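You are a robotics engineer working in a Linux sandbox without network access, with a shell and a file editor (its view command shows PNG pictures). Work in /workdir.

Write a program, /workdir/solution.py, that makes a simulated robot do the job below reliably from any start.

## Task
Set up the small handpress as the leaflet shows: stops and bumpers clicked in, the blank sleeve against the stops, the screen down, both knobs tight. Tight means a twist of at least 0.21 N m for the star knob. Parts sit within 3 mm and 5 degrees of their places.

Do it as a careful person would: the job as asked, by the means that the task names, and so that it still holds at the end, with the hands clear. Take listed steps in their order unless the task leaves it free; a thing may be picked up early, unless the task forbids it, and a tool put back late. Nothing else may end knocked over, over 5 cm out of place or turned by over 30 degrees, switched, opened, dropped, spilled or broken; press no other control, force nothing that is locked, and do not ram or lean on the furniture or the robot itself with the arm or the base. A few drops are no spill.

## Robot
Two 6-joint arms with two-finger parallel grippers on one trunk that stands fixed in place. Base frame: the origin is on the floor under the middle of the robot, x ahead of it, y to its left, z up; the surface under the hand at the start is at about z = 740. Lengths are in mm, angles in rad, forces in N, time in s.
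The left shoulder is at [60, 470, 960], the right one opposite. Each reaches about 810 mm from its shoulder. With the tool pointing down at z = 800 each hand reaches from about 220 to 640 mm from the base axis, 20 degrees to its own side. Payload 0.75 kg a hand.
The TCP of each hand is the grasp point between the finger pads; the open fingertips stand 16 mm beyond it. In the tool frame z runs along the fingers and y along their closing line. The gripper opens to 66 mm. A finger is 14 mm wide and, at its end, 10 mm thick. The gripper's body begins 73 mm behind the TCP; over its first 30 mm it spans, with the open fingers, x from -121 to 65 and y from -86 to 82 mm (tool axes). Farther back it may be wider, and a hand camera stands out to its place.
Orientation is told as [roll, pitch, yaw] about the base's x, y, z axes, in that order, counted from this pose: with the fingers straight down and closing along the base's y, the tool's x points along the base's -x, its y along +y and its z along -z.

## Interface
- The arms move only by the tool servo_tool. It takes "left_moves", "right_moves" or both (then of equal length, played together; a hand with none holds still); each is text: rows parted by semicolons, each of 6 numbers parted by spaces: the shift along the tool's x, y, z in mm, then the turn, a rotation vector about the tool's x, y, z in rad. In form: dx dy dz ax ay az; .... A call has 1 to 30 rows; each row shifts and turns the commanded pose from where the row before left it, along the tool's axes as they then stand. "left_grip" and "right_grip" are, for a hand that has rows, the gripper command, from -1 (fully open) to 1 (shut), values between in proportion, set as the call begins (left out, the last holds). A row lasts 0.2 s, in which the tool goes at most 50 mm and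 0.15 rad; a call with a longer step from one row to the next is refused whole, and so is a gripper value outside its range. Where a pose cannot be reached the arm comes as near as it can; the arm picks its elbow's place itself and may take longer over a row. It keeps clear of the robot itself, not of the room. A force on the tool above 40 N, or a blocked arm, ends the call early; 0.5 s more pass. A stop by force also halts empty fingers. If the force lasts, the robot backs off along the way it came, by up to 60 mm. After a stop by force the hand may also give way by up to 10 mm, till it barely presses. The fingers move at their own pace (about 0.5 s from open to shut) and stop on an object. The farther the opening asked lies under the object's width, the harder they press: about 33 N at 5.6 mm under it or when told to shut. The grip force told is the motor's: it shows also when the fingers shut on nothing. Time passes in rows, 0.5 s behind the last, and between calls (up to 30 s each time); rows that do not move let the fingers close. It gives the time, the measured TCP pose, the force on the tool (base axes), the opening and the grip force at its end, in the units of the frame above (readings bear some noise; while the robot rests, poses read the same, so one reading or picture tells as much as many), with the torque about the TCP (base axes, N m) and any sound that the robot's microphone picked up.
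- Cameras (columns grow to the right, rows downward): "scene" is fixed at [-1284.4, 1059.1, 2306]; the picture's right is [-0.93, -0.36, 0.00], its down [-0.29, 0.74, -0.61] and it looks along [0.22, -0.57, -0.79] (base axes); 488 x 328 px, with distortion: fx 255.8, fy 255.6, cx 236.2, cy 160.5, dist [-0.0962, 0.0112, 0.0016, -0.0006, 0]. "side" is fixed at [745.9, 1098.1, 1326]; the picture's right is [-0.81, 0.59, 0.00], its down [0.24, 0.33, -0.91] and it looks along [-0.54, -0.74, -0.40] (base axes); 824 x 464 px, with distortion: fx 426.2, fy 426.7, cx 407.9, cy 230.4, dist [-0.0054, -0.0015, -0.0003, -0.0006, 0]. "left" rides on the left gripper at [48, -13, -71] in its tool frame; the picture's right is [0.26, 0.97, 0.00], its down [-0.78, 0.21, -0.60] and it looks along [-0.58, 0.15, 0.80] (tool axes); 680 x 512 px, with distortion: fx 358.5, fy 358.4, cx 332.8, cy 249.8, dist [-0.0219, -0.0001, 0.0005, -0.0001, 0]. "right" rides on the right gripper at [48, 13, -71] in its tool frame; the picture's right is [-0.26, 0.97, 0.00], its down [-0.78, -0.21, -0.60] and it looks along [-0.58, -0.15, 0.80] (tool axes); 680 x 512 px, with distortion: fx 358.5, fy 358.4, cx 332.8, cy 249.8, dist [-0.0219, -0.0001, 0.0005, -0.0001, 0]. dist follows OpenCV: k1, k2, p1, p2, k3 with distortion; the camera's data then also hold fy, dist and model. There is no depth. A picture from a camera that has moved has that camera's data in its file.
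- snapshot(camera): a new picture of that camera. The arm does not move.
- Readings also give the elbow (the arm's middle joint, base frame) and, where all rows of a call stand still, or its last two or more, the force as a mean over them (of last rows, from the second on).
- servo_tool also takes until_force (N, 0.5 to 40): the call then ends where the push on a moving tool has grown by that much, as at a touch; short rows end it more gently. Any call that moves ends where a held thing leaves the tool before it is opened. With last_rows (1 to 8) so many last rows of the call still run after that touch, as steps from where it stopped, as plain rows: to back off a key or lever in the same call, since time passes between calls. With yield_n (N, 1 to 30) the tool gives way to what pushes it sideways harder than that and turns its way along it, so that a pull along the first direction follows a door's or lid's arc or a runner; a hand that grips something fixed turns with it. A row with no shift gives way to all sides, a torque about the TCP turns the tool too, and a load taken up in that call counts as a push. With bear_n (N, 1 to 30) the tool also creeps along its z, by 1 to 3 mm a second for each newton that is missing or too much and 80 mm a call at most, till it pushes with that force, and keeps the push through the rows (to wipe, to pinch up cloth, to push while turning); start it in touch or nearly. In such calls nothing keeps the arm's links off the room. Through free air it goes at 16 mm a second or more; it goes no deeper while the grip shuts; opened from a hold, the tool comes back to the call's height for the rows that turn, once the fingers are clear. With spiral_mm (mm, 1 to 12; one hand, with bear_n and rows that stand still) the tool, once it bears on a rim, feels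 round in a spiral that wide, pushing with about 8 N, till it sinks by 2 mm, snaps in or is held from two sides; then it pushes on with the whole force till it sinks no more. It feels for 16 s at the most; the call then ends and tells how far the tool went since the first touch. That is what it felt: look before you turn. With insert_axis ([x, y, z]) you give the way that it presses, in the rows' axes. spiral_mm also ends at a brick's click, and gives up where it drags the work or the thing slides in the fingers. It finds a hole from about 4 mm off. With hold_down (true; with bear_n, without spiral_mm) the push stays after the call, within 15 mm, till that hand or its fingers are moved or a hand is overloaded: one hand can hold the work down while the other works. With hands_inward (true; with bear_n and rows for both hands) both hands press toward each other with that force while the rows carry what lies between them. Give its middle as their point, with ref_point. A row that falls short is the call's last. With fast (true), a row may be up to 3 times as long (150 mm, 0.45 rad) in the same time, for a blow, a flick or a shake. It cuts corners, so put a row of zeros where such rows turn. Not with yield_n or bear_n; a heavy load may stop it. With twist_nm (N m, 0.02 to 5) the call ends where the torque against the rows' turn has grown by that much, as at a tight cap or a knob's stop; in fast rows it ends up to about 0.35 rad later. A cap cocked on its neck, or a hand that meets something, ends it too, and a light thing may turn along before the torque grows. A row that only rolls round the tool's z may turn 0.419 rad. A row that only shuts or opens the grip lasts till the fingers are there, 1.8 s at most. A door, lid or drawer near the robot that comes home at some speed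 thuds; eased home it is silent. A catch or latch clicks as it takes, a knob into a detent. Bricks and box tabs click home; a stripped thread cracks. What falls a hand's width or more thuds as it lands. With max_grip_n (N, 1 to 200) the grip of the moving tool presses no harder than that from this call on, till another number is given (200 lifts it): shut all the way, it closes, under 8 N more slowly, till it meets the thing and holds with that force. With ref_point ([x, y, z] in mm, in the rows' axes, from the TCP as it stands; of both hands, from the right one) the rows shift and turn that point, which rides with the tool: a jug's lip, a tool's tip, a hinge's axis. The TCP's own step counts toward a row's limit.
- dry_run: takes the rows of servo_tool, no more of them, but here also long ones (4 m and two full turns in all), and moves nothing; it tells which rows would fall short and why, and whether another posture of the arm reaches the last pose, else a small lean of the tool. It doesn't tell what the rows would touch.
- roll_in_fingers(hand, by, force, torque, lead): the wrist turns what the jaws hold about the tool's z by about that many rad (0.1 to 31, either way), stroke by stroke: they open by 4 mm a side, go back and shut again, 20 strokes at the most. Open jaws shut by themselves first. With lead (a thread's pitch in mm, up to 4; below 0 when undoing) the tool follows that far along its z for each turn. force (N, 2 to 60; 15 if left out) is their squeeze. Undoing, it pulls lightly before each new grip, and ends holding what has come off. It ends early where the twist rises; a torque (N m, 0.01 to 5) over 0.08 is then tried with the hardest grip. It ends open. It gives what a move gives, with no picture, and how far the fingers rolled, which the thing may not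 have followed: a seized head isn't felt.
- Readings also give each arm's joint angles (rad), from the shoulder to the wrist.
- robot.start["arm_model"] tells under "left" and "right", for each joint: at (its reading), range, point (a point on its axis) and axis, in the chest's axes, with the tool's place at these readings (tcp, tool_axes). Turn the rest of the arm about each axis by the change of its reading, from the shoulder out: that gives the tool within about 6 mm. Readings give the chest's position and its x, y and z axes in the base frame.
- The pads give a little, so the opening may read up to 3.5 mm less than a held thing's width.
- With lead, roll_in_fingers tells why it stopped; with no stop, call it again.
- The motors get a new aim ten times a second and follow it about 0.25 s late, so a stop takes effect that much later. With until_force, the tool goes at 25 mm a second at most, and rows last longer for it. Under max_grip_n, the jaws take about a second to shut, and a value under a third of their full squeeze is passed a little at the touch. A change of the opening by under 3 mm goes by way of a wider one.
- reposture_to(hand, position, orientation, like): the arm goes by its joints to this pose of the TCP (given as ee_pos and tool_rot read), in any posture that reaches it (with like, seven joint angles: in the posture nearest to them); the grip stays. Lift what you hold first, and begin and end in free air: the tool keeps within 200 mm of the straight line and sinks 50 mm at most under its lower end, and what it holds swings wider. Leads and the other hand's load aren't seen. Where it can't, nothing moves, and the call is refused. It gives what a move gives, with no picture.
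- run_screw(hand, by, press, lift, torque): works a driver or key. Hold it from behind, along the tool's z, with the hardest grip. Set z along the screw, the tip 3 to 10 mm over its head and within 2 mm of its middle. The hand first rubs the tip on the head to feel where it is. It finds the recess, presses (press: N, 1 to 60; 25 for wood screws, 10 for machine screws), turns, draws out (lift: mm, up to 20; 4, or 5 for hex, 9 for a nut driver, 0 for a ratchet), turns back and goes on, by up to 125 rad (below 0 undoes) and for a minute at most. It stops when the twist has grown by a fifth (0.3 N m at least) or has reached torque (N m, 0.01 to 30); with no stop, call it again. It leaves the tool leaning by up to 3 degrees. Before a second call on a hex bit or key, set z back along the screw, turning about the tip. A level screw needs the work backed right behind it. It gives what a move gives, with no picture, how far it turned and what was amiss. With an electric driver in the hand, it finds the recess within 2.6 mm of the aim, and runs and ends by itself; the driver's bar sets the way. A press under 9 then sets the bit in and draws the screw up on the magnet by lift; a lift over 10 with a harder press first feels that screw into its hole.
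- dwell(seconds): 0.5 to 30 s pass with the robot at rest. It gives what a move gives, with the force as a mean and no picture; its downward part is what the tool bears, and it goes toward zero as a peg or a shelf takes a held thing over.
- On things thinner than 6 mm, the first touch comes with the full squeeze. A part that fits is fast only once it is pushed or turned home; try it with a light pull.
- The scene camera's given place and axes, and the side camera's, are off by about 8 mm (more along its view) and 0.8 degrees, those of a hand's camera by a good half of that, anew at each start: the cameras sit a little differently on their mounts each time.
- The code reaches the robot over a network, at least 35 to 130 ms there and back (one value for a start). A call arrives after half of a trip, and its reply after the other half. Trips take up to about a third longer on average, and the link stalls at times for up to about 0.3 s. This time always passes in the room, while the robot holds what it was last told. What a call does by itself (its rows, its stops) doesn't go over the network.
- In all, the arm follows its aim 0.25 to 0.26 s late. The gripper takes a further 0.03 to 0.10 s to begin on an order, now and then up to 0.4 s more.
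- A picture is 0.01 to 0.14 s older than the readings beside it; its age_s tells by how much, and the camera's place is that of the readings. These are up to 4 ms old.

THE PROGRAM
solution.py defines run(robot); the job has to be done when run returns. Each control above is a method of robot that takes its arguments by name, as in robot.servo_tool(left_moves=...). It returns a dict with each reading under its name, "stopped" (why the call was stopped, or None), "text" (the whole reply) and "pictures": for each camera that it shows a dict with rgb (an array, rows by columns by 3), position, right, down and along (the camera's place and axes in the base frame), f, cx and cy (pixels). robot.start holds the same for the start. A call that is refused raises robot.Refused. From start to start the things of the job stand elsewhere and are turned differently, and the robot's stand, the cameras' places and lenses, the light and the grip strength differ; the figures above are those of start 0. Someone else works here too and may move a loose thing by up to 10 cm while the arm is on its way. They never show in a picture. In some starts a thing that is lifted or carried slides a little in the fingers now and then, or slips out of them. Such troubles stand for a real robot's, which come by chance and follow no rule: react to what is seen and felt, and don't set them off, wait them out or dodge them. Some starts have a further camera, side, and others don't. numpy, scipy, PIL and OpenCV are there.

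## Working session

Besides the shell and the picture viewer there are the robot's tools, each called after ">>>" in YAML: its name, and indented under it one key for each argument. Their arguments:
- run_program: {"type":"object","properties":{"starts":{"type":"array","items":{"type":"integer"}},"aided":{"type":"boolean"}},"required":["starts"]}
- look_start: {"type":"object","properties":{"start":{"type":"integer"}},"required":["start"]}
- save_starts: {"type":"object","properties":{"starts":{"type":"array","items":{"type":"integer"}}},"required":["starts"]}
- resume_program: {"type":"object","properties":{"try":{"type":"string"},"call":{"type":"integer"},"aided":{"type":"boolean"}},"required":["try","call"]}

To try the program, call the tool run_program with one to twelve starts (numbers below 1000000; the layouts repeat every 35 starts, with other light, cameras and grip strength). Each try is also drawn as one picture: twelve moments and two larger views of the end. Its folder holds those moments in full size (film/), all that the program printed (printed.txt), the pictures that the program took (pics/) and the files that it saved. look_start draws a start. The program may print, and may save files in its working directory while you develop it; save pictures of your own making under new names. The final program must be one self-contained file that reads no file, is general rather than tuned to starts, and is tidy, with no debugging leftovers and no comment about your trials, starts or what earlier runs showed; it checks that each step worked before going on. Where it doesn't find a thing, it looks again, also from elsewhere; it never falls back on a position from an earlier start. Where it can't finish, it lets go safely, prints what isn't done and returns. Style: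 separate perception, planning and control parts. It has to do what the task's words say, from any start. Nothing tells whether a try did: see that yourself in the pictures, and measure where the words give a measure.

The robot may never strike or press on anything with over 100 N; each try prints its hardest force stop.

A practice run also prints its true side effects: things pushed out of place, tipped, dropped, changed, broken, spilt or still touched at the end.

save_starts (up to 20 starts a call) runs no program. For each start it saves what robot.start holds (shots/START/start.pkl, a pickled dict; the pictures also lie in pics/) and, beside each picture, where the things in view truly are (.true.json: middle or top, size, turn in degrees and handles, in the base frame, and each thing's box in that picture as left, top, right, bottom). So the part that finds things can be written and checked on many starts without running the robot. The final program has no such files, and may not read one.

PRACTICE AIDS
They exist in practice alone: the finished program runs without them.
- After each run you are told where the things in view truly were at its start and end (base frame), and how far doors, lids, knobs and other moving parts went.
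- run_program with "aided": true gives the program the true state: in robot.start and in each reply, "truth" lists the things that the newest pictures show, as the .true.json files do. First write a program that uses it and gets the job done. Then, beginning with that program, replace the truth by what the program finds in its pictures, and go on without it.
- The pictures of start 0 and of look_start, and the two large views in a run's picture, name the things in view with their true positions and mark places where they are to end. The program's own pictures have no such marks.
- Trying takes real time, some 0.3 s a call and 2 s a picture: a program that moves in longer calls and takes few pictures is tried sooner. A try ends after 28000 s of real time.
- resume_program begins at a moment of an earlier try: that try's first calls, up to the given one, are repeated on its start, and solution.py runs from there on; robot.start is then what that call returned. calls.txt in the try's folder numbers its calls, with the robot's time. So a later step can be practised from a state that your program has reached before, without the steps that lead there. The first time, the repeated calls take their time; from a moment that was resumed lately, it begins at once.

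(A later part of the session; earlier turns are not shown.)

View /workdir/v/a.png

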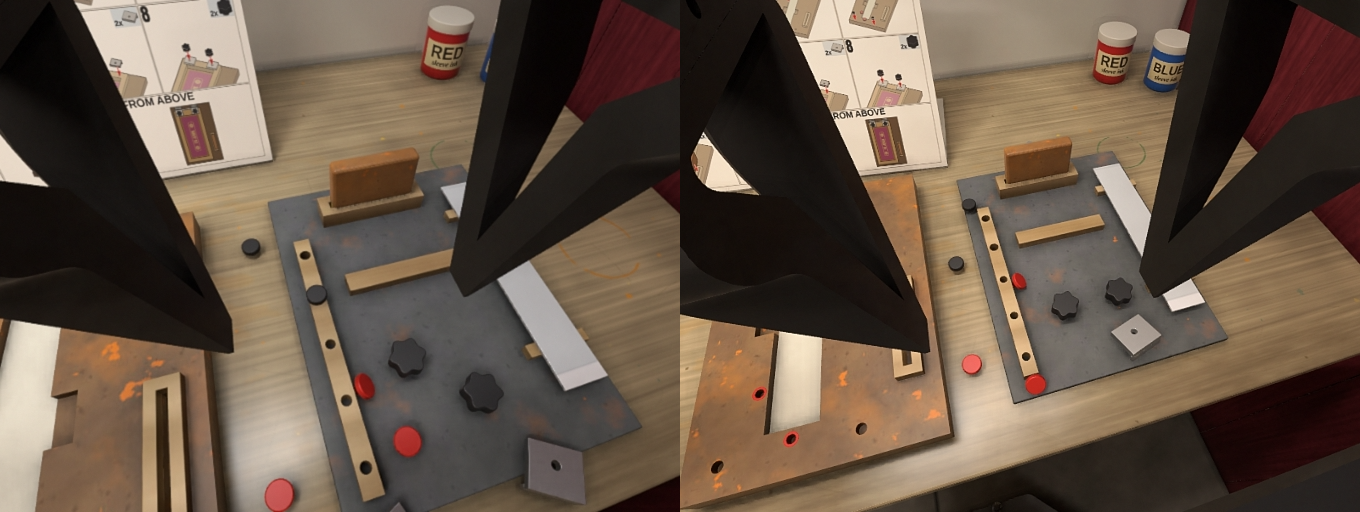

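```bash
cd /workdir; ls; wc -l src/*.py exp/harness.py exp/lab.py
```

```text
build.sh
crop.py
exp
mont.py
pall.sh
pics
runs
shots
solution.py
src
start0
tr.sh
v
   27 src/00_head.py
  163 src/10_geometry.py
   83 src/20_shapes.py
   21 src/21_hand.py
  130 src/22_parts.py
  165 src/30_view.py
  172 src/31_calib.py
  286 src/40_planning.py
  205 src/50_control.py
  137 src/52_moves.py
   84 exp/harness.py
  132 exp/lab.py
 1605 total
```

```bash
cd /workdir; cat src/00_head.py src/10_geometry.py src/20_shapes.py src/21_hand.py src/22_parts.py
```

```text
"""Set up the sleeve handpress in the order of its leaflet.

Parts of this file: geometry and kinematics, models of the things, perception,
planning, control, and the steps of the job. Lengths are in mm, angles in rad,
and poses are 4 x 4 matrices in the base frame unless a name says otherwise.
"""
import functools
import itertools

import cv2
import numpy as np
from scipy import sparse
from scipy.sparse.linalg import spsolve
from scipy.spatial import ConvexHull, cKDTree
from scipy.spatial.transform import Rotation

cv2.setNumThreads(1)

HANDS = ("left", "right")
DEG = np.pi / 180
X, Y, Z = np.eye(3)


class Failure(Exception):
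    """A step did not work out."""


# ----------------------------------------------------------------------------
# Geometry
# ----------------------------------------------------------------------------

def unit(v):
    v = np.asarray(v, float)
    return v / np.maximum(np.linalg.norm(v, axis=-1, keepdims=True), 1e-12)


def wrap(angle):
    return (angle + np.pi) % (2 * np.pi) - np.pi


def rot(vector):
    return cv2.Rodrigues(np.asarray(vector, float))[0]


def rotvec(R):
    return Rotation.from_matrix(R[:3, :3]).as_rotvec()


def pose(p=(0, 0, 0), R=None):
    T = np.eye(4)
    T[:3, 3] = p
    if R is not None:
        T[:3, :3] = R
    return T


def level(x, y, z, yaw=0.0):
    return pose((x, y, z), rot(Z * yaw))


def inverse(T):
    return pose(-T[:3, :3].T @ T[:3, 3], T[:3, :3].T)


def carry(T, points):
    return np.asarray(points, float) @ T[:3, :3].T + T[:3, 3]


def shifted(T, shift):
    return pose(T[:3, 3] + shift, T[:3, :3])


def turned(T, vector, point):
    """T turned by a rotation vector about a point."""
    R = rot(vector)
    return pose(point + R @ (T[:3, 3] - point), R @ T[:3, :3])


def nudged(T, twist):
    """T shifted by twist[:3] and turned about its own origin by twist[3:]."""
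    return pose(T[:3, 3] + twist[:3], rot(twist[3:]) @ T[:3, :3])


def twist_between(A, B):
    return np.r_[B[:3, 3] - A[:3, 3], rotvec(B[:3, :3] @ A[:3, :3].T)]


def yaw_of(T):
    return np.arctan2(T[1, 0] - T[0, 1], T[0, 0] + T[1, 1])


def tilt_of(T):
    return np.arccos(np.clip(T[2, 2], -1, 1))


def gap(A, B):
    return np.linalg.norm(A[:3, 3] - B[:3, 3])


class Convex:
    """A convex solid: the points with normals @ point <= limits."""

    def __init__(self, corners):
        hull = ConvexHull(corners)
        planes = np.unique(np.round(hull.equations, 5), axis=0)
        self.normals, self.limits = planes[:, :3], -planes[:, 3]
        self.corners = hull.points[hull.vertices]

    def distance(self, points):
        """Height of points over the nearest face; below zero inside."""
        return (points @ self.normals.T - self.limits).max(-1)

    def hides(self, points, eye, grow=-0.2):
        """Which points does the solid cover, seen from the eye?"""
        start = self.normals @ eye - self.limits - grow
        slope = (points - eye) @ self.normals.T
        cross = -start / np.where(np.abs(slope) < 1e-9, 1e-9, slope)
        enter = np.where(slope <= -1e-9, cross, 0).max(1)
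        leave = np.where(slope > -1e-9, cross, 1).min(1)
        return enter < leave


# ----------------------------------------------------------------------------
# Kinematics
# ----------------------------------------------------------------------------

class Chain:
    """A six-joint arm whose last three axes meet in the wrist."""

    JOINTS = [0, 1, 3, 4, 5, 6]

    def __init__(self, model, chest):
        T = np.eye(4)
        axes, points = [], []
        for j in self.JOINTS:
            axis, point = np.array(model["axis"][j]), np.array(model["point"][j])
            axes.append(T[:3, :3] @ axis)
            points.append(carry(T, point))
            T = T @ turned(np.eye(4), -unit(axis) * model["at"][j], point)
        self.sign = np.sign(axes[0][2])
        self.shoulder = points[1] + chest
        self.upper = (points[2] - points[1]) * [1, 0, 1]
        self.forearm = np.linalg.norm(points[4] - points[2])
        self.hand = np.linalg.norm(carry(T, model["tcp"]) - points[4])
        self.low, self.high = np.array(model["range"])[self.JOINTS].T

    def joints(self, q):
        """Axes and points of the joints, and the tool's pose."""
        R, point, axes, points = np.eye(3), self.shoulder, [], []
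        links = (0 * Z, self.upper, self.forearm * Z, 0 * Z, 0 * Z, self.hand * Z)
        for angle, axis, link in zip(q, (self.sign * Z, Y, Y, self.sign * Z, Y, self.sign * Z), links):
            axes.append(R @ axis)
            points.append(point)
            R = R @ rot(axis * angle)
            point = point + R @ link
        return np.array(axes), np.array(points), pose(point, R)

    def forward(self, q):
        return self.joints(q)[2]

    def jacobian(self, q, point):
        """Shift of a point that rides with the tool, and its turn, per joint."""
        axes, points, _ = self.joints(q)
        return np.c_[np.cross(axes, point - points), axes].T

    def solve(self, T):
        """Joint angles with the elbow up and the wrist bent down, for one pose or many; NaN out of reach."""
        x, y, z = np.moveaxis(T[..., :3, 3] - self.hand * T[..., :3, 2] - self.shoulder, -1, 0)
        upper, kink = np.linalg.norm(self.upper), np.arctan2(self.upper[0], self.upper[2])
        cosine = (x * x + y * y + z * z - upper ** 2 - self.forearm ** 2) / (2 * upper * self.forearm)
        bend, waist = np.arccos(np.where(np.abs(cosine) <= 1, cosine, np.nan)), np.arctan2(y, x)
        lift = (np.arctan2(np.hypot(x, y), z) - kink
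                - np.arctan2(self.forearm * np.sin(bend), upper + self.forearm * cosine))
        side = np.stack([-np.sin(waist), np.cos(waist), 0 * waist], -1)
        slope = (lift + bend + kink)[..., None]
        along = np.cross(side, Z) * np.sin(slope) + Z * np.cos(slope)
        M = np.stack([np.cross(side, along), side, along], -2) @ T[..., :3, :3]
        return np.stack([self.sign * waist, lift, bend + kink, self.sign * np.arctan2(M[..., 1, 2], M[..., 0, 2]),
                         np.arccos(np.clip(M[..., 2, 2], -1, 1)),
                         self.sign * np.arctan2(M[..., 2, 1], -M[..., 2, 0])], -1)


DOWN = np.diag([-1.0, 1.0, -1.0])


def tool_axes(heading, tilt=0.0, roll=0.0):
    """Fingers down, then tilted toward the heading, then rolled about themselves."""
    return rot(Z * heading) @ rot(-Y * tilt) @ DOWN @ rot(Z * roll)


# ----------------------------------------------------------------------------
# Models of the things
# ----------------------------------------------------------------------------

def rectangle(x0, x1, y0, y1):
    return np.array([[x0, y0], [x1, y0], [x1, y1], [x0, y1]], float)


def circle(radius, centre=(0, 0), count=20):
    angles = np.arange(count) * 2 * np.pi / count
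    return np.c_[np.cos(angles), np.sin(angles)] * np.reshape(radius, (-1, 1)) + centre


def raised(outline, z):
    return np.c_[outline, np.full(len(outline), float(z))]


class Shape:
    """Convex solids, and points on the edges that a camera can see on them."""

    def __init__(self, step):
        self.step = step
        self.solids = []
        self.edges = np.zeros((0, 4, 3))    # point, tangent, normals of the two faces
        self.sharp = np.zeros(0, bool)      # the others show only as a silhouette

    def edge(self, a, b, first, second, sharp=True, count=None):
        count = count or max(1, int(round(np.linalg.norm(b - a) / self.step)))
        rows = [[a + (b - a) * (i + 0.5) / count, unit(b - a), first, second] for i in range(count)]
        self.edges = np.concatenate([self.edges, rows])
        self.sharp = np.r_[self.sharp, [sharp] * count]
        return self

    def mark(self, outline, z, facing=Z):
        """An outline that lies in a face, such as the rim of a hole."""
        points = raised(outline, z)
        for a, b in zip(points, np.roll(points, -1, 0)):
            self.edge(a, b, facing, facing)
        return self

    def solid(self, outline, z0, z1):
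        self.solids.append(Convex(np.r_[raised(outline, z0), raised(outline, z1)]))
        return self

    def prism(self, outline, z0, z1, foot=True, core=None):
        """An upright prism; core is the convex part of an outline that is not convex."""
        low, high = raised(outline, z0), raised(outline, z1)
        sides = unit(np.cross(np.roll(low, -1, 0) - low, Z))
        for i, side in enumerate(sides):
            j = (i + 1) % len(sides)
            self.edge(high[i], high[j], Z, side)
            if foot:
                self.edge(low[i], low[j], -Z, side)
            self.edge(low[j], high[j], side, sides[j], sharp=side @ sides[j] < 0.5)
        return self.solid(outline if core is None else core, z0, z1)

    def lathe(self, profile, sharp, count=20):
        """A convex turned part, given by radii and heights from below; sharp lists the rings that stand out."""
        rings = [raised(circle(radius, count=count), z) for radius, z in profile]
        faces = [unit(np.cross(np.roll(low, -1, 0) - low, high - low)) for low, high in zip(rings, rings[1:])]
        faces = [np.tile(-Z, (count, 1)), *faces, np.tile(Z, (count, 1))]
        for k, ring in enumerate(rings):
            for i in range(count):
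                j = (i + 1) % count
                self.edge(ring[i], ring[j], faces[k][i], faces[k + 1][i], sharp=k in sharp)
                if k and profile[k][1] - profile[k - 1][1] > 2:
                    self.edge(rings[k - 1][j], ring[j], faces[k][i], faces[k][j], sharp=False)
        self.solids.append(Convex(np.concatenate(rings)))
        return self

    def corners(self):
        return np.concatenate([solid.corners for solid in self.solids])

    def distance(self, points):
        return np.min([solid.distance(points) for solid in self.solids], 0)

    def facing(self, eye):
        """Which edge points are turned toward an eye, given in the shape's frame."""
        sight = unit(eye - self.edges[:, 0])
        first, second = (self.edges[:, 2] * sight).sum(1), (self.edges[:, 3] * sight).sum(1)
        return np.where(self.sharp, np.maximum(first, second) > 0.12, first * second < 0)


# A finger, with y counted outward from its pad.
FINGER = [
    Convex([[-2.4, 0, 16.6], [7.7, 0, 17.6], [-2.4, 2, 16.6], [7.7, 2, 17.6], [-14, 2.5, -15], [17, 1.5, -15],
            [-11, 14, -15], [14, 16, -15]]),
    Convex([[-14, 2.5, -15], [17, 1.5, -15], [-11, 14, -15], [14, 16, -15], [-30, 6, -60], [30, 1, -50],
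            [-26, 34, -60], [26, 32, -45], [26, 1, -39]]),
    Convex([[26, 1, -39], [26, 42, -39], [28, 1, -50], [28, 56, -50], [34, 4, -62], [34, 56, -62], [34, 4, -75],
            [34, 56, -75], [-30, 6, -60], [-30, 6, -75], [-26, 56, -60], [-26, 56, -75], [14, 42, -39]]),
]
# The body of the right hand; that of the left one is its mirror image.
BODY = [Convex(list(itertools.product(*spans))) for spans in (
    ((-36, 36), (-86, 86), (-103, -73)),        # the rail of the fingers
    ((-121, -36), (-25, 25), (-115, -73)),      # the bracket
    ((36, 65), (-2, 28), (-105, -68)),          # the camera
    ((-42, 42), (-40, 40), (-225, -103)))]      # the wrist
# Corners of the line that a finger's silhouette follows in its own camera.
FINGER_LINE = np.array([[-20.13, 4.94, -33.4], [-2.27, -0.02, 16.62], [7.69, 0.36, 18.1], [12.19, 11.91, -5.9]])
FINGERTIP = np.array([2.7, 0.0, 16.5])
FULL_OPENING = 66.0


TABLE, BOARD_TOP, BED_TOP = 740.0, 748.0, 770.0

# Places on the bed, whose frame lies in the middle of its top with x toward the hinge.
RECESS = (-10.0, 25.0)
STOP_HOLES = [(75.0, 58.5), (-95.0, 58.5), (-146.6, 25.0)]
BUMPER_HOLES = [(-154.0, 89.0), (-154.0, -39.0)]
STUDS = [(139.0, 73.0), (139.0, -23.0)]
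SLOT = (-60.0, -90.0)
NOTCH = (-10.0, -10.5)
SCREEN_SEAT = level(-5, 25, 6)
HINGE_TOP, STUD_TOP, STEM = 6.0, 41.0, 8.0


def bed_shape():
    shape = Shape(8).prism(rectangle(-180, 180, -120, 120), -30, 0, foot=False)
    shape.solids.clear()
    shape.solid(rectangle(-180, 180, -120, 120), -30, -9)
    for block in ((-180, -136.5, -120, 120), (116.5, 180, -120, 120), (-137, -30, 50.5, 120), (10, 117, 50.5, 120),
                  (-137, -30, -120, -0.5), (10, 117, -120, -0.5), (-31, 11, 71, 120), (-31, 11, -120, -21)):
        shape.solid(rectangle(*block), -10, 0)
    half = np.array([[-126.5, 25.5], [-20, 25.5], [-20, 46], [20, 46], [20, 25.5], [126.5, 25.5]])
    shape.mark(np.r_[half, -half] + RECESS, 0)
    for hole in STOP_HOLES:
        shape.mark(circle(4, hole, 12), 0).mark(circle(7, hole, 12), 0)
    for hole in BUMPER_HOLES:
        shape.mark(circle(5, hole, 12), 0)
    shape.prism(rectangle(-118, -2, -104, -76), 0, 12).mark(rectangle(-108, -12, -94, -86), 12)
    shape.mark(rectangle(122, 163, -50, 100), HINGE_TOP).solid(rectangle(122, 163, -50, 100), 0, HINGE_TOP)
    shape.solid(rectangle(163, 178, -50, 100), 0, 13)
    shape.step = 4
    for stud in STUDS:
        shape.prism(circle(3, stud, 12), HINGE_TOP, STUD_TOP, foot=False)
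    return shape


def tray_shape():
    shape = Shape(8).prism(rectangle(-170, 170, -128, 128), -8, 0, foot=False)
    shape.prism(rectangle(-150, 90, 96, 112), 0, 12.5).prism(rectangle(18, 38, -50, 70), 0, 10)
    shape.prism(rectangle(111, 139, -46, 74), 0, 19)
    for x in (-85, 85):
        shape.prism(rectangle(x - 6, x + 6, -128, -66), 0, 10)
    return shape


def board_shape():
    shape = Shape(8).prism(rectangle(-170, 170, -130, 130), -8, 0, foot=False)
    for x in (-100, 100):
        shape.prism(rectangle(x - 6, x + 6, -120, 120), 0, 10)
    return shape


def screen_shape():
    shape = Shape(8).prism(rectangle(-160, 160, -80, 80), 0, 20).mark(rectangle(-138, 128, -58, 58), 20)
    shape.solids.clear()
    for bar in ((-160, -138, -80, 80), (128, 160, -80, 80), (-139, 129, 58, 80), (-139, 129, -80, -58)):
        shape.solid(rectangle(*bar), 0, 20)
    shape.solid(rectangle(-139, 129, -59, 59), 0, 1)
    return shape.mark(circle(3.8, (144, 48), 10), 20).mark(circle(3.8, (144, -48), 10), 20)


def peg_shape(head, height, stem):
    shape = Shape(3).lathe([(head, 0), (head, height - 0.8), (head - 0.7, height)], (0, 2))
    return shape.lathe([(stem - 0.8, -STEM), (stem, 0.8 - STEM), (stem, 0)], (0, 2), 12)


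def knob_shape():
    star = circle(14.6 + 1.74 * np.cos(np.arange(36) * np.pi / 3), count=36)
    return Shape(3).prism(star, 11, 23, core=circle(14.6, count=12)).prism(circle(7.5, count=12), 0, 11)


def jaw_shape():
    shape = Shape(3).prism(rectangle(-15, 21.3, -21, 21), 0, 8).prism(rectangle(17.6, 21.3, -21, 21), -8, 0)
    return shape.mark(circle(3.4, count=12), 8)


def squeegee_shape():
    return Shape(5).prism(rectangle(-45, 45, -9, 9), 18, 73).prism(rectangle(-47, 47, -3, 3), 0, 18)


class Kind:
    """A sort of thing: its shape, and how many turns about its z leave it the same (0: any)."""

    def __init__(self, name, shape, fold=1):
        self.name, self.shape, self.fold = name, shape, fold

    def twins(self, T):
        """The poses that cannot be told from T."""
        count = self.fold or 24
        return [T @ level(0, 0, 0, 2 * np.pi * k / count) for k in range(count)]


BED = Kind("bed", bed_shape())
TRAY = Kind("tray", tray_shape())
BOARD = Kind("board", board_shape(), 2)
PLATEN = Kind("platen", Shape(8).prism(rectangle(-126, 126, -25, 25), 0, 9), 2)
STOP = Kind("stop", peg_shape(11, 5, 3.9), 0)
BUMPER = Kind("bumper", peg_shape(10, 6, 4.8), 0)
SLEEVE = Kind("sleeve", Shape(8).prism(rectangle(-125, 125, -22, 22), 0, 3, foot=False), 2)
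SCREEN = Kind("screen", screen_shape())
JAW = Kind("jaw", jaw_shape())
KNOB = Kind("knob", knob_shape(), 0)
SQUEEGEE = Kind("squeegee", squeegee_shape(), 2)

# The leaflet's steps in their order: each part, and its seat in the bed's frame.
LEAFLET = [(PLATEN, level(*RECESS, -9)),
           *[(STOP, level(*hole, 0)) for hole in STOP_HOLES],
           *[(BUMPER, level(*hole, 0)) for hole in BUMPER_HOLES],
           (SLEEVE, level(-10.6, 25.5, 0)),
           (SCREEN, SCREEN_SEAT),
           *[(JAW, level(*stud, 26)) for stud in STUDS],
           *[(KNOB, level(*stud, 34)) for stud in STUDS],
           (SQUEEGEE, level(*SLOT, 0))]


class Thing:
    """One thing on the table or in a hand."""

    def __init__(self, kind, T):
        self.kind, self.pose = kind, T
        self.seat = None    # its pose in the bed's frame, once it is fitted

    @property
    def shape(self):
        return self.kind.shape

    @property
    def place(self):
        return self.pose[:3, 3]
```

```bash
cd /workdir; cat src/30_view.py src/31_calib.py
```

```text
# ----------------------------------------------------------------------------
# Perception: pictures and edges
# ----------------------------------------------------------------------------

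def sample(image, pixels):
    """Interpolated values of an image at an array of pixel positions."""
    flat = pixels.reshape(-1, pixels.shape[-2], 2).astype(np.float32)
    values = cv2.remap(image, flat, None, cv2.INTER_LINEAR, borderMode=cv2.BORDER_REPLICATE)
    return values.reshape(pixels.shape[:-1] + image.shape[2:]).astype(np.float32)


def colour_step(difference, mean):
    """Size of a change of colour, relative to the brightness at which it happens."""
    grey = difference.mean(-1)
    tint = difference - grey[..., None]
    return np.sqrt(grey ** 2 + (tint ** 2).sum(-1)) / (mean.mean(-1) + 25)


class View:
    """A picture of a hand camera, with the pose from which it was taken."""

    def __init__(self, eye, picture, q, opening):
        self.eye, self.q, self.opening = eye, q, opening
        self.rgb = np.ascontiguousarray(picture["rgb"][:, :, :3])
        self.K = np.array([[picture["f"], 0, picture["cx"] - 0.5],
                           [0, picture.get("fy", picture["f"]), picture["cy"] - 0.5], [0, 0, 1]])
        self.dist = np.asarray(picture.get("dist", np.zeros(5)), float)
        self.pose = eye.tool(q) @ eye.mount
        self.mask = None

    @property
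    def origin(self):
        return self.pose[:3, 3]

    @property
    def tool(self):
        return self.pose @ inverse(self.eye.mount)

    def pixels(self, local):
        """Pixels of points given in the camera's frame."""
        depth = np.maximum(local[..., 2], 1.0)
        x, y = local[..., 0] / depth, local[..., 1] / depth
        k1, k2, p1, p2, _ = self.dist
        r2 = np.minimum(x * x + y * y, 3.0)
        radial = 1 + r2 * (k1 + k2 * r2)
        u = x * radial + 2 * p1 * x * y + p2 * (r2 + 2 * x * x)
        v = y * radial + p1 * (r2 + 2 * y * y) + 2 * p2 * x * y
        return np.stack([self.K[0, 0] * u + self.K[0, 2], self.K[1, 1] * v + self.K[1, 2]], -1)

    def project(self, points):
        return self.pixels((points - self.origin) @ self.pose[:3, :3])

    def slopes(self, points):
        """Change of each point's pixel with its place (n x 2 x 3)."""
        return np.stack([self.project(points + 0.05 * a) - self.project(points - 0.05 * a)
                         for a in (X, Y, Z)], -1) * 10

    def rays(self, pixels):
        flat = cv2.undistortPoints(np.asarray(pixels, float).reshape(-1, 1, 2), self.K, self.dist)[:, 0]
        return unit(np.c_[flat, np.ones(len(flat))] @ self.pose[:3, :3].T)

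    def on_plane(self, pixels, z):
        rays = self.rays(pixels)
        return self.origin + rays * ((z - self.origin[2]) / np.minimum(rays[:, 2:], -1e-3))

    def free(self):
        """The pixels that the fingers leave free."""
        if self.mask is None:
            self.mask = np.full(self.rgb.shape[:2], 255, np.uint8)
            to_camera = inverse(self.eye.mount)
            for side, solid in itertools.product((1, -1), FINGER):
                corners = carry(to_camera, (solid.corners + Y * self.opening / 2) * [1, side, 1])
                cuts = [a + (b - a) * (a[2] - 8) / (a[2] - b[2])
                        for a in corners[corners[:, 2] > 8] for b in corners[corners[:, 2] <= 8]]
                hull = cv2.convexHull(self.pixels(np.array([*corners[corners[:, 2] > 8], *cuts])).astype(np.int32))
                cv2.fillConvexPoly(self.mask, hull, 0)
            self.mask = cv2.erode(self.mask, np.ones((5, 5), np.uint8), borderValue=0,
                                  borderType=cv2.BORDER_CONSTANT)
        return self.mask

    def shows(self, points):
        pixels = np.round(self.project(points)).astype(int)
        height, width = self.rgb.shape[:2]
        u, v = np.clip(pixels[..., 0], 0, width - 1), np.clip(pixels[..., 1], 0, height - 1)
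        return (self.free()[v, u] > 0) & ((points - self.origin) @ self.pose[:3, 2] > 20)


class Edges:
    """The edge points of a posed shape that one view shows."""

    def __init__(self, view, shape, T, others=()):
        eye = carry(inverse(T), view.origin)
        points = carry(T, shape.edges[:, 0])
        index = np.flatnonzero(shape.facing(eye) & view.shows(points))
        for other, S in [(shape, T), *others]:
            local, eye = carry(inverse(S), points), carry(inverse(S), view.origin)
            for solid in other.solids:
                if len(index):
                    index = index[~solid.hides(local[index], eye, -0.2 if other is shape else 0.0)]
        self.view, self.index, self.points = view, index, points[index]
        self.pixels = view.project(self.points)
        slopes = view.slopes(self.points)
        self.along = unit(np.einsum("nij,nj->ni", slopes, shape.edges[index, 1] @ T[:3, :3].T))
        self.across = self.along[:, ::-1] * [1, -1]
        self.slopes = np.einsum("ni,nij->nj", self.across, slopes)

    def contrast(self, reach):
        """Offsets across the edges, and how strong an edge the picture has at each."""
        offsets = np.arange(-reach - 2, reach + 3.0)
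        line = self.pixels[:, None] + self.across[:, None] * offsets[:, None]
        left, middle, right = (sample(self.view.rgb, line + k * self.along[:, None]) for k in (-1.5, 0, 1.5))
        mean = (left + middle + right) / 3
        across = colour_step(mean[:, 2:] - mean[:, :-2], mean[:, 1:-1])
        along = colour_step(right - left, mean)[:, 1:-1] / 1.5
        return offsets[1:-1], np.maximum(across - 0.7 * along, 0)

    def search(self, reach):
        """Per point: how many pixels away the likeliest edge lies, and its weight."""
        if not len(self.index):
            return np.zeros(0), np.zeros(0)
        offsets, strength = self.contrast(reach)
        before, at, after = strength[:, :-2], strength[:, 1:-1], strength[:, 2:]
        merit = np.sqrt(at) * (at >= before) * (at >= after) * np.exp(-0.7 * (offsets[1:-1] / reach) ** 2)
        n, k = np.arange(len(merit)), merit.argmax(1)
        a, b, c = before[n, k], at[n, k], after[n, k]
        found = offsets[k + 1] + np.clip(0.5 * (a - c) / np.minimum(a - 2 * b + c, -1e-6), -0.5, 0.5)
        return found, np.clip((b - 0.02) / 0.08, 0, 1) * (merit[n, k] > 0)

    def support(self):
        """Per point, from 0 to 1: does the picture have an edge right there?"""
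        found, weight = self.search(2)
        return weight * np.exp(-0.5 * (found / 0.9) ** 2)

    def rows(self, about):
        """Change of each offset with a twist of the shape about a point."""
        return np.c_[self.slopes, np.cross(self.points - about, self.slopes)]


def robust_solve(rows, found, weight, scale, stiffness, pull):
    """The step x that best meets rows @ x = found and stays near pull, with few false edges heeded."""
    step = np.zeros(rows.shape[1])
    for width in (3 * scale, 1.5 * scale, scale, scale):
        w = weight / (1 + ((rows @ step - found) / width) ** 2) ** 2 / max(1.0, scale) ** 2
        step = np.linalg.solve(rows.T @ (rows * w[:, None]) + np.diag(stiffness),
                               rows.T @ (w * found) + stiffness * pull)
    return step


def fit_shape(shape, T, views, slack, others=(), reaches=(6, 4, 2, 2)):
    """Move a shape onto its edges; slack is how far its shift and turn are trusted, per axis."""
    start, stiffness = T, 1 / np.asarray(slack, float) ** 2
    for reach in reaches:
        seen = [Edges(view, shape, T, others) for view in views]
        found, weight = np.concatenate([edges.search(reach) for edges in seen], 1)
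        rows = np.concatenate([edges.rows(T[:3, 3]) for edges in seen])
        T = nudged(T, robust_solve(rows, found, weight, 0.4 * reach, stiffness, twist_between(T, start)))
    return T


def agreement(shape, T, views, others=()):
    """The share of a shape's edges that the views confirm, and how many points tell so."""
    support = np.concatenate([Edges(view, shape, T, others).support() for view in views])
    return support.sum() / (len(support) + 8), len(support)


# ----------------------------------------------------------------------------
# Perception: where the hands and their cameras truly are
# ----------------------------------------------------------------------------

def camera_pose(picture):
    axes = Rotation.from_matrix(np.c_[picture["right"], picture["down"], picture["along"]]).as_matrix()
    return pose(picture["position"], axes)


class Eye:
    """An arm as it truly is: the offsets of its joints and the seat of its camera."""

    def __init__(self, chain, picture, q):
        self.chain = chain
        self.offsets = np.zeros(6)
        self.mount = inverse(chain.forward(q)) @ camera_pose(picture)
        self.mount_prior = self.mount

    def tool(self, q):
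        return self.chain.forward(q + self.offsets)

    def seat(self, views):
        """Find the camera's place from the open fingers, which stand still in its pictures."""
        view = views[0]
        grey = np.sort([cv2.cvtColor(v.rgb, cv2.COLOR_RGB2GRAY) for v in views], 0)[-2:].mean(0)
        bright = np.log(grey.astype(np.float32) + 15)
        line = np.concatenate([np.linspace(a, b, n + 2)[1:-1] for a, b, n in
                               zip(FINGER_LINE, FINGER_LINE[1:], (20, 5, 16))])
        ahead = np.repeat(unit(np.diff(FINGER_LINE, axis=0)), (20, 5, 16), 0)
        points = np.concatenate([(line + Y * view.opening / 2) * [1, s, 1] for s in (1, -1)])
        tangents = np.concatenate([ahead * [s, 1, s] for s in (1, -1)])
        R, origin = self.mount[:3, :3], self.mount[:3, 3]

        def pixels(shift):
            return view.pixels((points - origin - shift) @ R)

        outward = unit(pixels(-0.1 * tangents) - pixels(0 * Z))[:, ::-1] * [1, -1]
        best = np.zeros(3)
        for step, width, span in ((1.5, 7, 9), (0.5, 3, 4), (0.15, 1.5, 4), (0.05, 1.2, 3)):
            grid = best + step * (np.indices([2 * span + 1] * 3).reshape(3, -1).T - span) @ R.T
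            places = pixels(grid[:, None])
            soft = cv2.GaussianBlur(bright if step > 0.2 else grey.astype(np.float32) / 100, (0, 0), width / 2)
            rise = sample(soft, places + width * outward / 2) - sample(soft, places - width * outward / 2)
            best = grid[rise.mean(1).argmax()]
        self.mount = self.mount_prior = shifted(self.mount, best)
        for v in views:
            v.pose, v.mask = self.tool(v.q) @ self.mount, None


def find_tracks(views, height):
    """Spots of texture that show in several views: rough places, and (view, spot, u, v) rows."""
    sift, clahe = cv2.SIFT_create(1500, contrastThreshold=0.012), cv2.createCLAHE(2, (4, 4))
    features = []
    for view in views:
        keys, codes = sift.detectAndCompute(clahe.apply(cv2.cvtColor(view.rgb, cv2.COLOR_RGB2GRAY)),
                                            cv2.erode(view.free(), np.ones((11, 11), np.uint8)))
        if not keys:
            raise Failure("a camera shows nothing")
        pixels = np.array([key.pt for key in keys]) - 0.25
        places = view.on_plane(pixels, height)
        near = np.linalg.norm(places - view.origin, axis=1) < 560
        local = view.rays(pixels) @ view.pose[:3, :3]
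        features.append((pixels[near], np.sqrt(codes / codes.sum(1, keepdims=True))[near],
                         places[near].astype(np.float32), (local[:, :2] / local[:, 2:])[near]))
    parent = {}

    def root(item):
        while parent.setdefault(item, item) != item:
            item = parent[item]
        return item

    for (i, a), (j, b) in itertools.combinations(enumerate(features), 2):
        close = np.maximum(*(np.abs(a[2][:, None, k] - b[2][:, k]) for k in (0, 1))) < 80
        ours, theirs = np.flatnonzero(close.any(1)), np.flatnonzero(close.any(0))
        if min(len(ours), len(theirs)) < 40:
            continue
        alike = (a[1][ours] @ b[1][theirs].T) * close[np.ix_(ours, theirs)]
        match, mutual, n = alike.argmax(1), alike.argmax(0), np.arange(len(ours))
        best = alike[n, match]
        alike[n, match] = 0
        good = (1 - best < 0.65 * np.minimum(1 - alike.max(1), 0.25)) & (mutual[match] == n)
        ours, theirs = ours[good], theirs[match[good]]
        if len(ours) < 12:
            continue
        _, fits = cv2.findEssentialMat(a[3][ours], b[3][theirs], np.eye(3), cv2.RANSAC, 0.99, 0.003, 150)
        if fits is not None and fits.sum() >= 10:
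            for k, m in zip(ours[fits[:, 0] > 0], theirs[fits[:, 0] > 0]):
                parent[root((i, k))] = root((j, m))
    tracks = {}
    for item in list(parent):
        tracks.setdefault(root(item), []).append(item)
    tracks = [t for t in tracks.values() if len(t) >= 3 and len({i for i, _ in t}) == len(t)]
    if len(tracks) < 60:
        raise Failure("the pictures share too little to find the arms' true poses")
    places = np.array([np.mean([features[i][2][k] for i, k in t], 0) for t in tracks], float)
    return places, np.array([[i, n, *features[i][0][k]] for n, t in enumerate(tracks) for i, k in t])


class Bundle:
    """Joint offsets, camera seats, views and texture spots, adjusted together."""

    SCATTER = np.array([0.6] * 3 + [0.002] * 3)     # of a view about what the joints tell
    OFFSETS = np.array([0.02, 0.012, 0.015, 0.05, 0.05, 0.05])
    SEAT = np.array([0.4] * 3 + [0.006] * 3)

    def __init__(self, views, height):
        self.views = list(views)
        self.eyes = list(dict.fromkeys(view.eye for view in views))
        self.spots, self.sightings = find_tracks(views, height)
        self.error = np.inf

    def adjust(self, scales, shape=None, T=None, others=()):
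        """Returns the refined pose T of a level shape, if one is given."""
        for scale in scales:
            eyes_at = 6 * len(self.views)
            shape_at = eyes_at + 12 * len(self.eyes)
            spots_at = shape_at + 6
            blocks = []     # rows, their columns, and what they should come to

            def add(rows, columns, target):
                blocks.append((rows, np.broadcast_to(columns, rows.shape), target))

            errors = []
            for i, view in enumerate(self.views):
                own, eye = 6 * i + np.arange(6), view.eye
                sightings = self.sightings[self.sightings[:, 0] == i]
                index = sightings[:, 1].astype(int)
                points = self.spots[index]
                miss, slopes = sightings[:, 2:] - view.project(points), view.slopes(points)
                errors.append(np.linalg.norm(miss, axis=1))
                weight = 2 / np.sqrt(1 + (errors[-1] / scale) ** 2)
                columns = np.c_[np.tile(own, (len(index), 1)), spots_at + 3 * index[:, None] + np.arange(3)]
                for k in (0, 1):
                    rows = np.c_[-slopes[:, k], -np.cross(points - view.origin, slopes[:, k]), slopes[:, k]]
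                    add(rows * weight[:, None], columns, miss[:, k] * weight)
                if shape is not None:
                    edges = Edges(view, shape, T, others)
                    found, weight = edges.search(max(2, round(2 * scale)))
                    weight = np.sqrt(weight) / (1 + (found / (1.5 * scale)) ** 2)
                    add(np.c_[-edges.rows(view.origin), edges.rows(T[:3, 3])] * weight[:, None],
                        np.r_[own, shape_at + np.arange(6)], found * weight)
                tool = eye.tool(view.q)
                told, R = tool @ eye.mount, tool[:3, :3]
                seat = np.block([[R, np.cross(R.T, told[:3, 3] - carry(tool, FINGERTIP)).T], [0 * R, R]])
                rows = np.c_[np.eye(6), -eye.chain.jacobian(view.q + eye.offsets, told[:3, 3]), -seat]
                add(rows / self.SCATTER[:, None], np.r_[own, eyes_at + 12 * self.eyes.index(eye) + np.arange(12)],
                    twist_between(view.pose, told) / self.SCATTER)
            for i, eye in enumerate(self.eyes):
                back = eye.mount_prior @ inverse(eye.mount)
                slack = np.r_[self.OFFSETS, self.SEAT]
                add(1 / slack[:, None], eyes_at + 12 * i + np.arange(12)[:, None],
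                    np.r_[-eye.offsets, carry(back, FINGERTIP) - FINGERTIP, rotvec(back)] / slack)
            damping = np.r_[[0.01] * 3, 1e5, 1e5, 1, np.full(self.spots.size, 0.01)]
            add(damping[:, None], shape_at + np.arange(len(damping))[:, None], 0 * damping)
            widths = np.concatenate([np.full(len(rows), rows.shape[1]) for rows, _, _ in blocks])
            A = sparse.csr_matrix((np.concatenate([b[0].ravel() for b in blocks]),
                                   np.concatenate([b[1].ravel() for b in blocks]), np.r_[0, widths.cumsum()]))
            step = spsolve((A.T @ A).tocsc(), A.T @ np.concatenate([b[2] for b in blocks]),
                           permc_spec="MMD_AT_PLUS_A")
            for i, view in enumerate(self.views):
                view.pose = nudged(view.pose, step[6 * i:6 * i + 6])
            for i, eye in enumerate(self.eyes):
                offsets, shift, turn = np.split(step[eyes_at + 12 * i:][:12], [6, 9])
                eye.offsets = eye.offsets + offsets
                eye.mount = shifted(turned(eye.mount, turn, FINGERTIP), shift)
            if shape is not None:
                T = nudged(T, step[shape_at:spots_at])
            self.spots = self.spots + step[spots_at:].reshape(-1, 3)
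            self.error = np.median(np.concatenate(errors))
        return T
```

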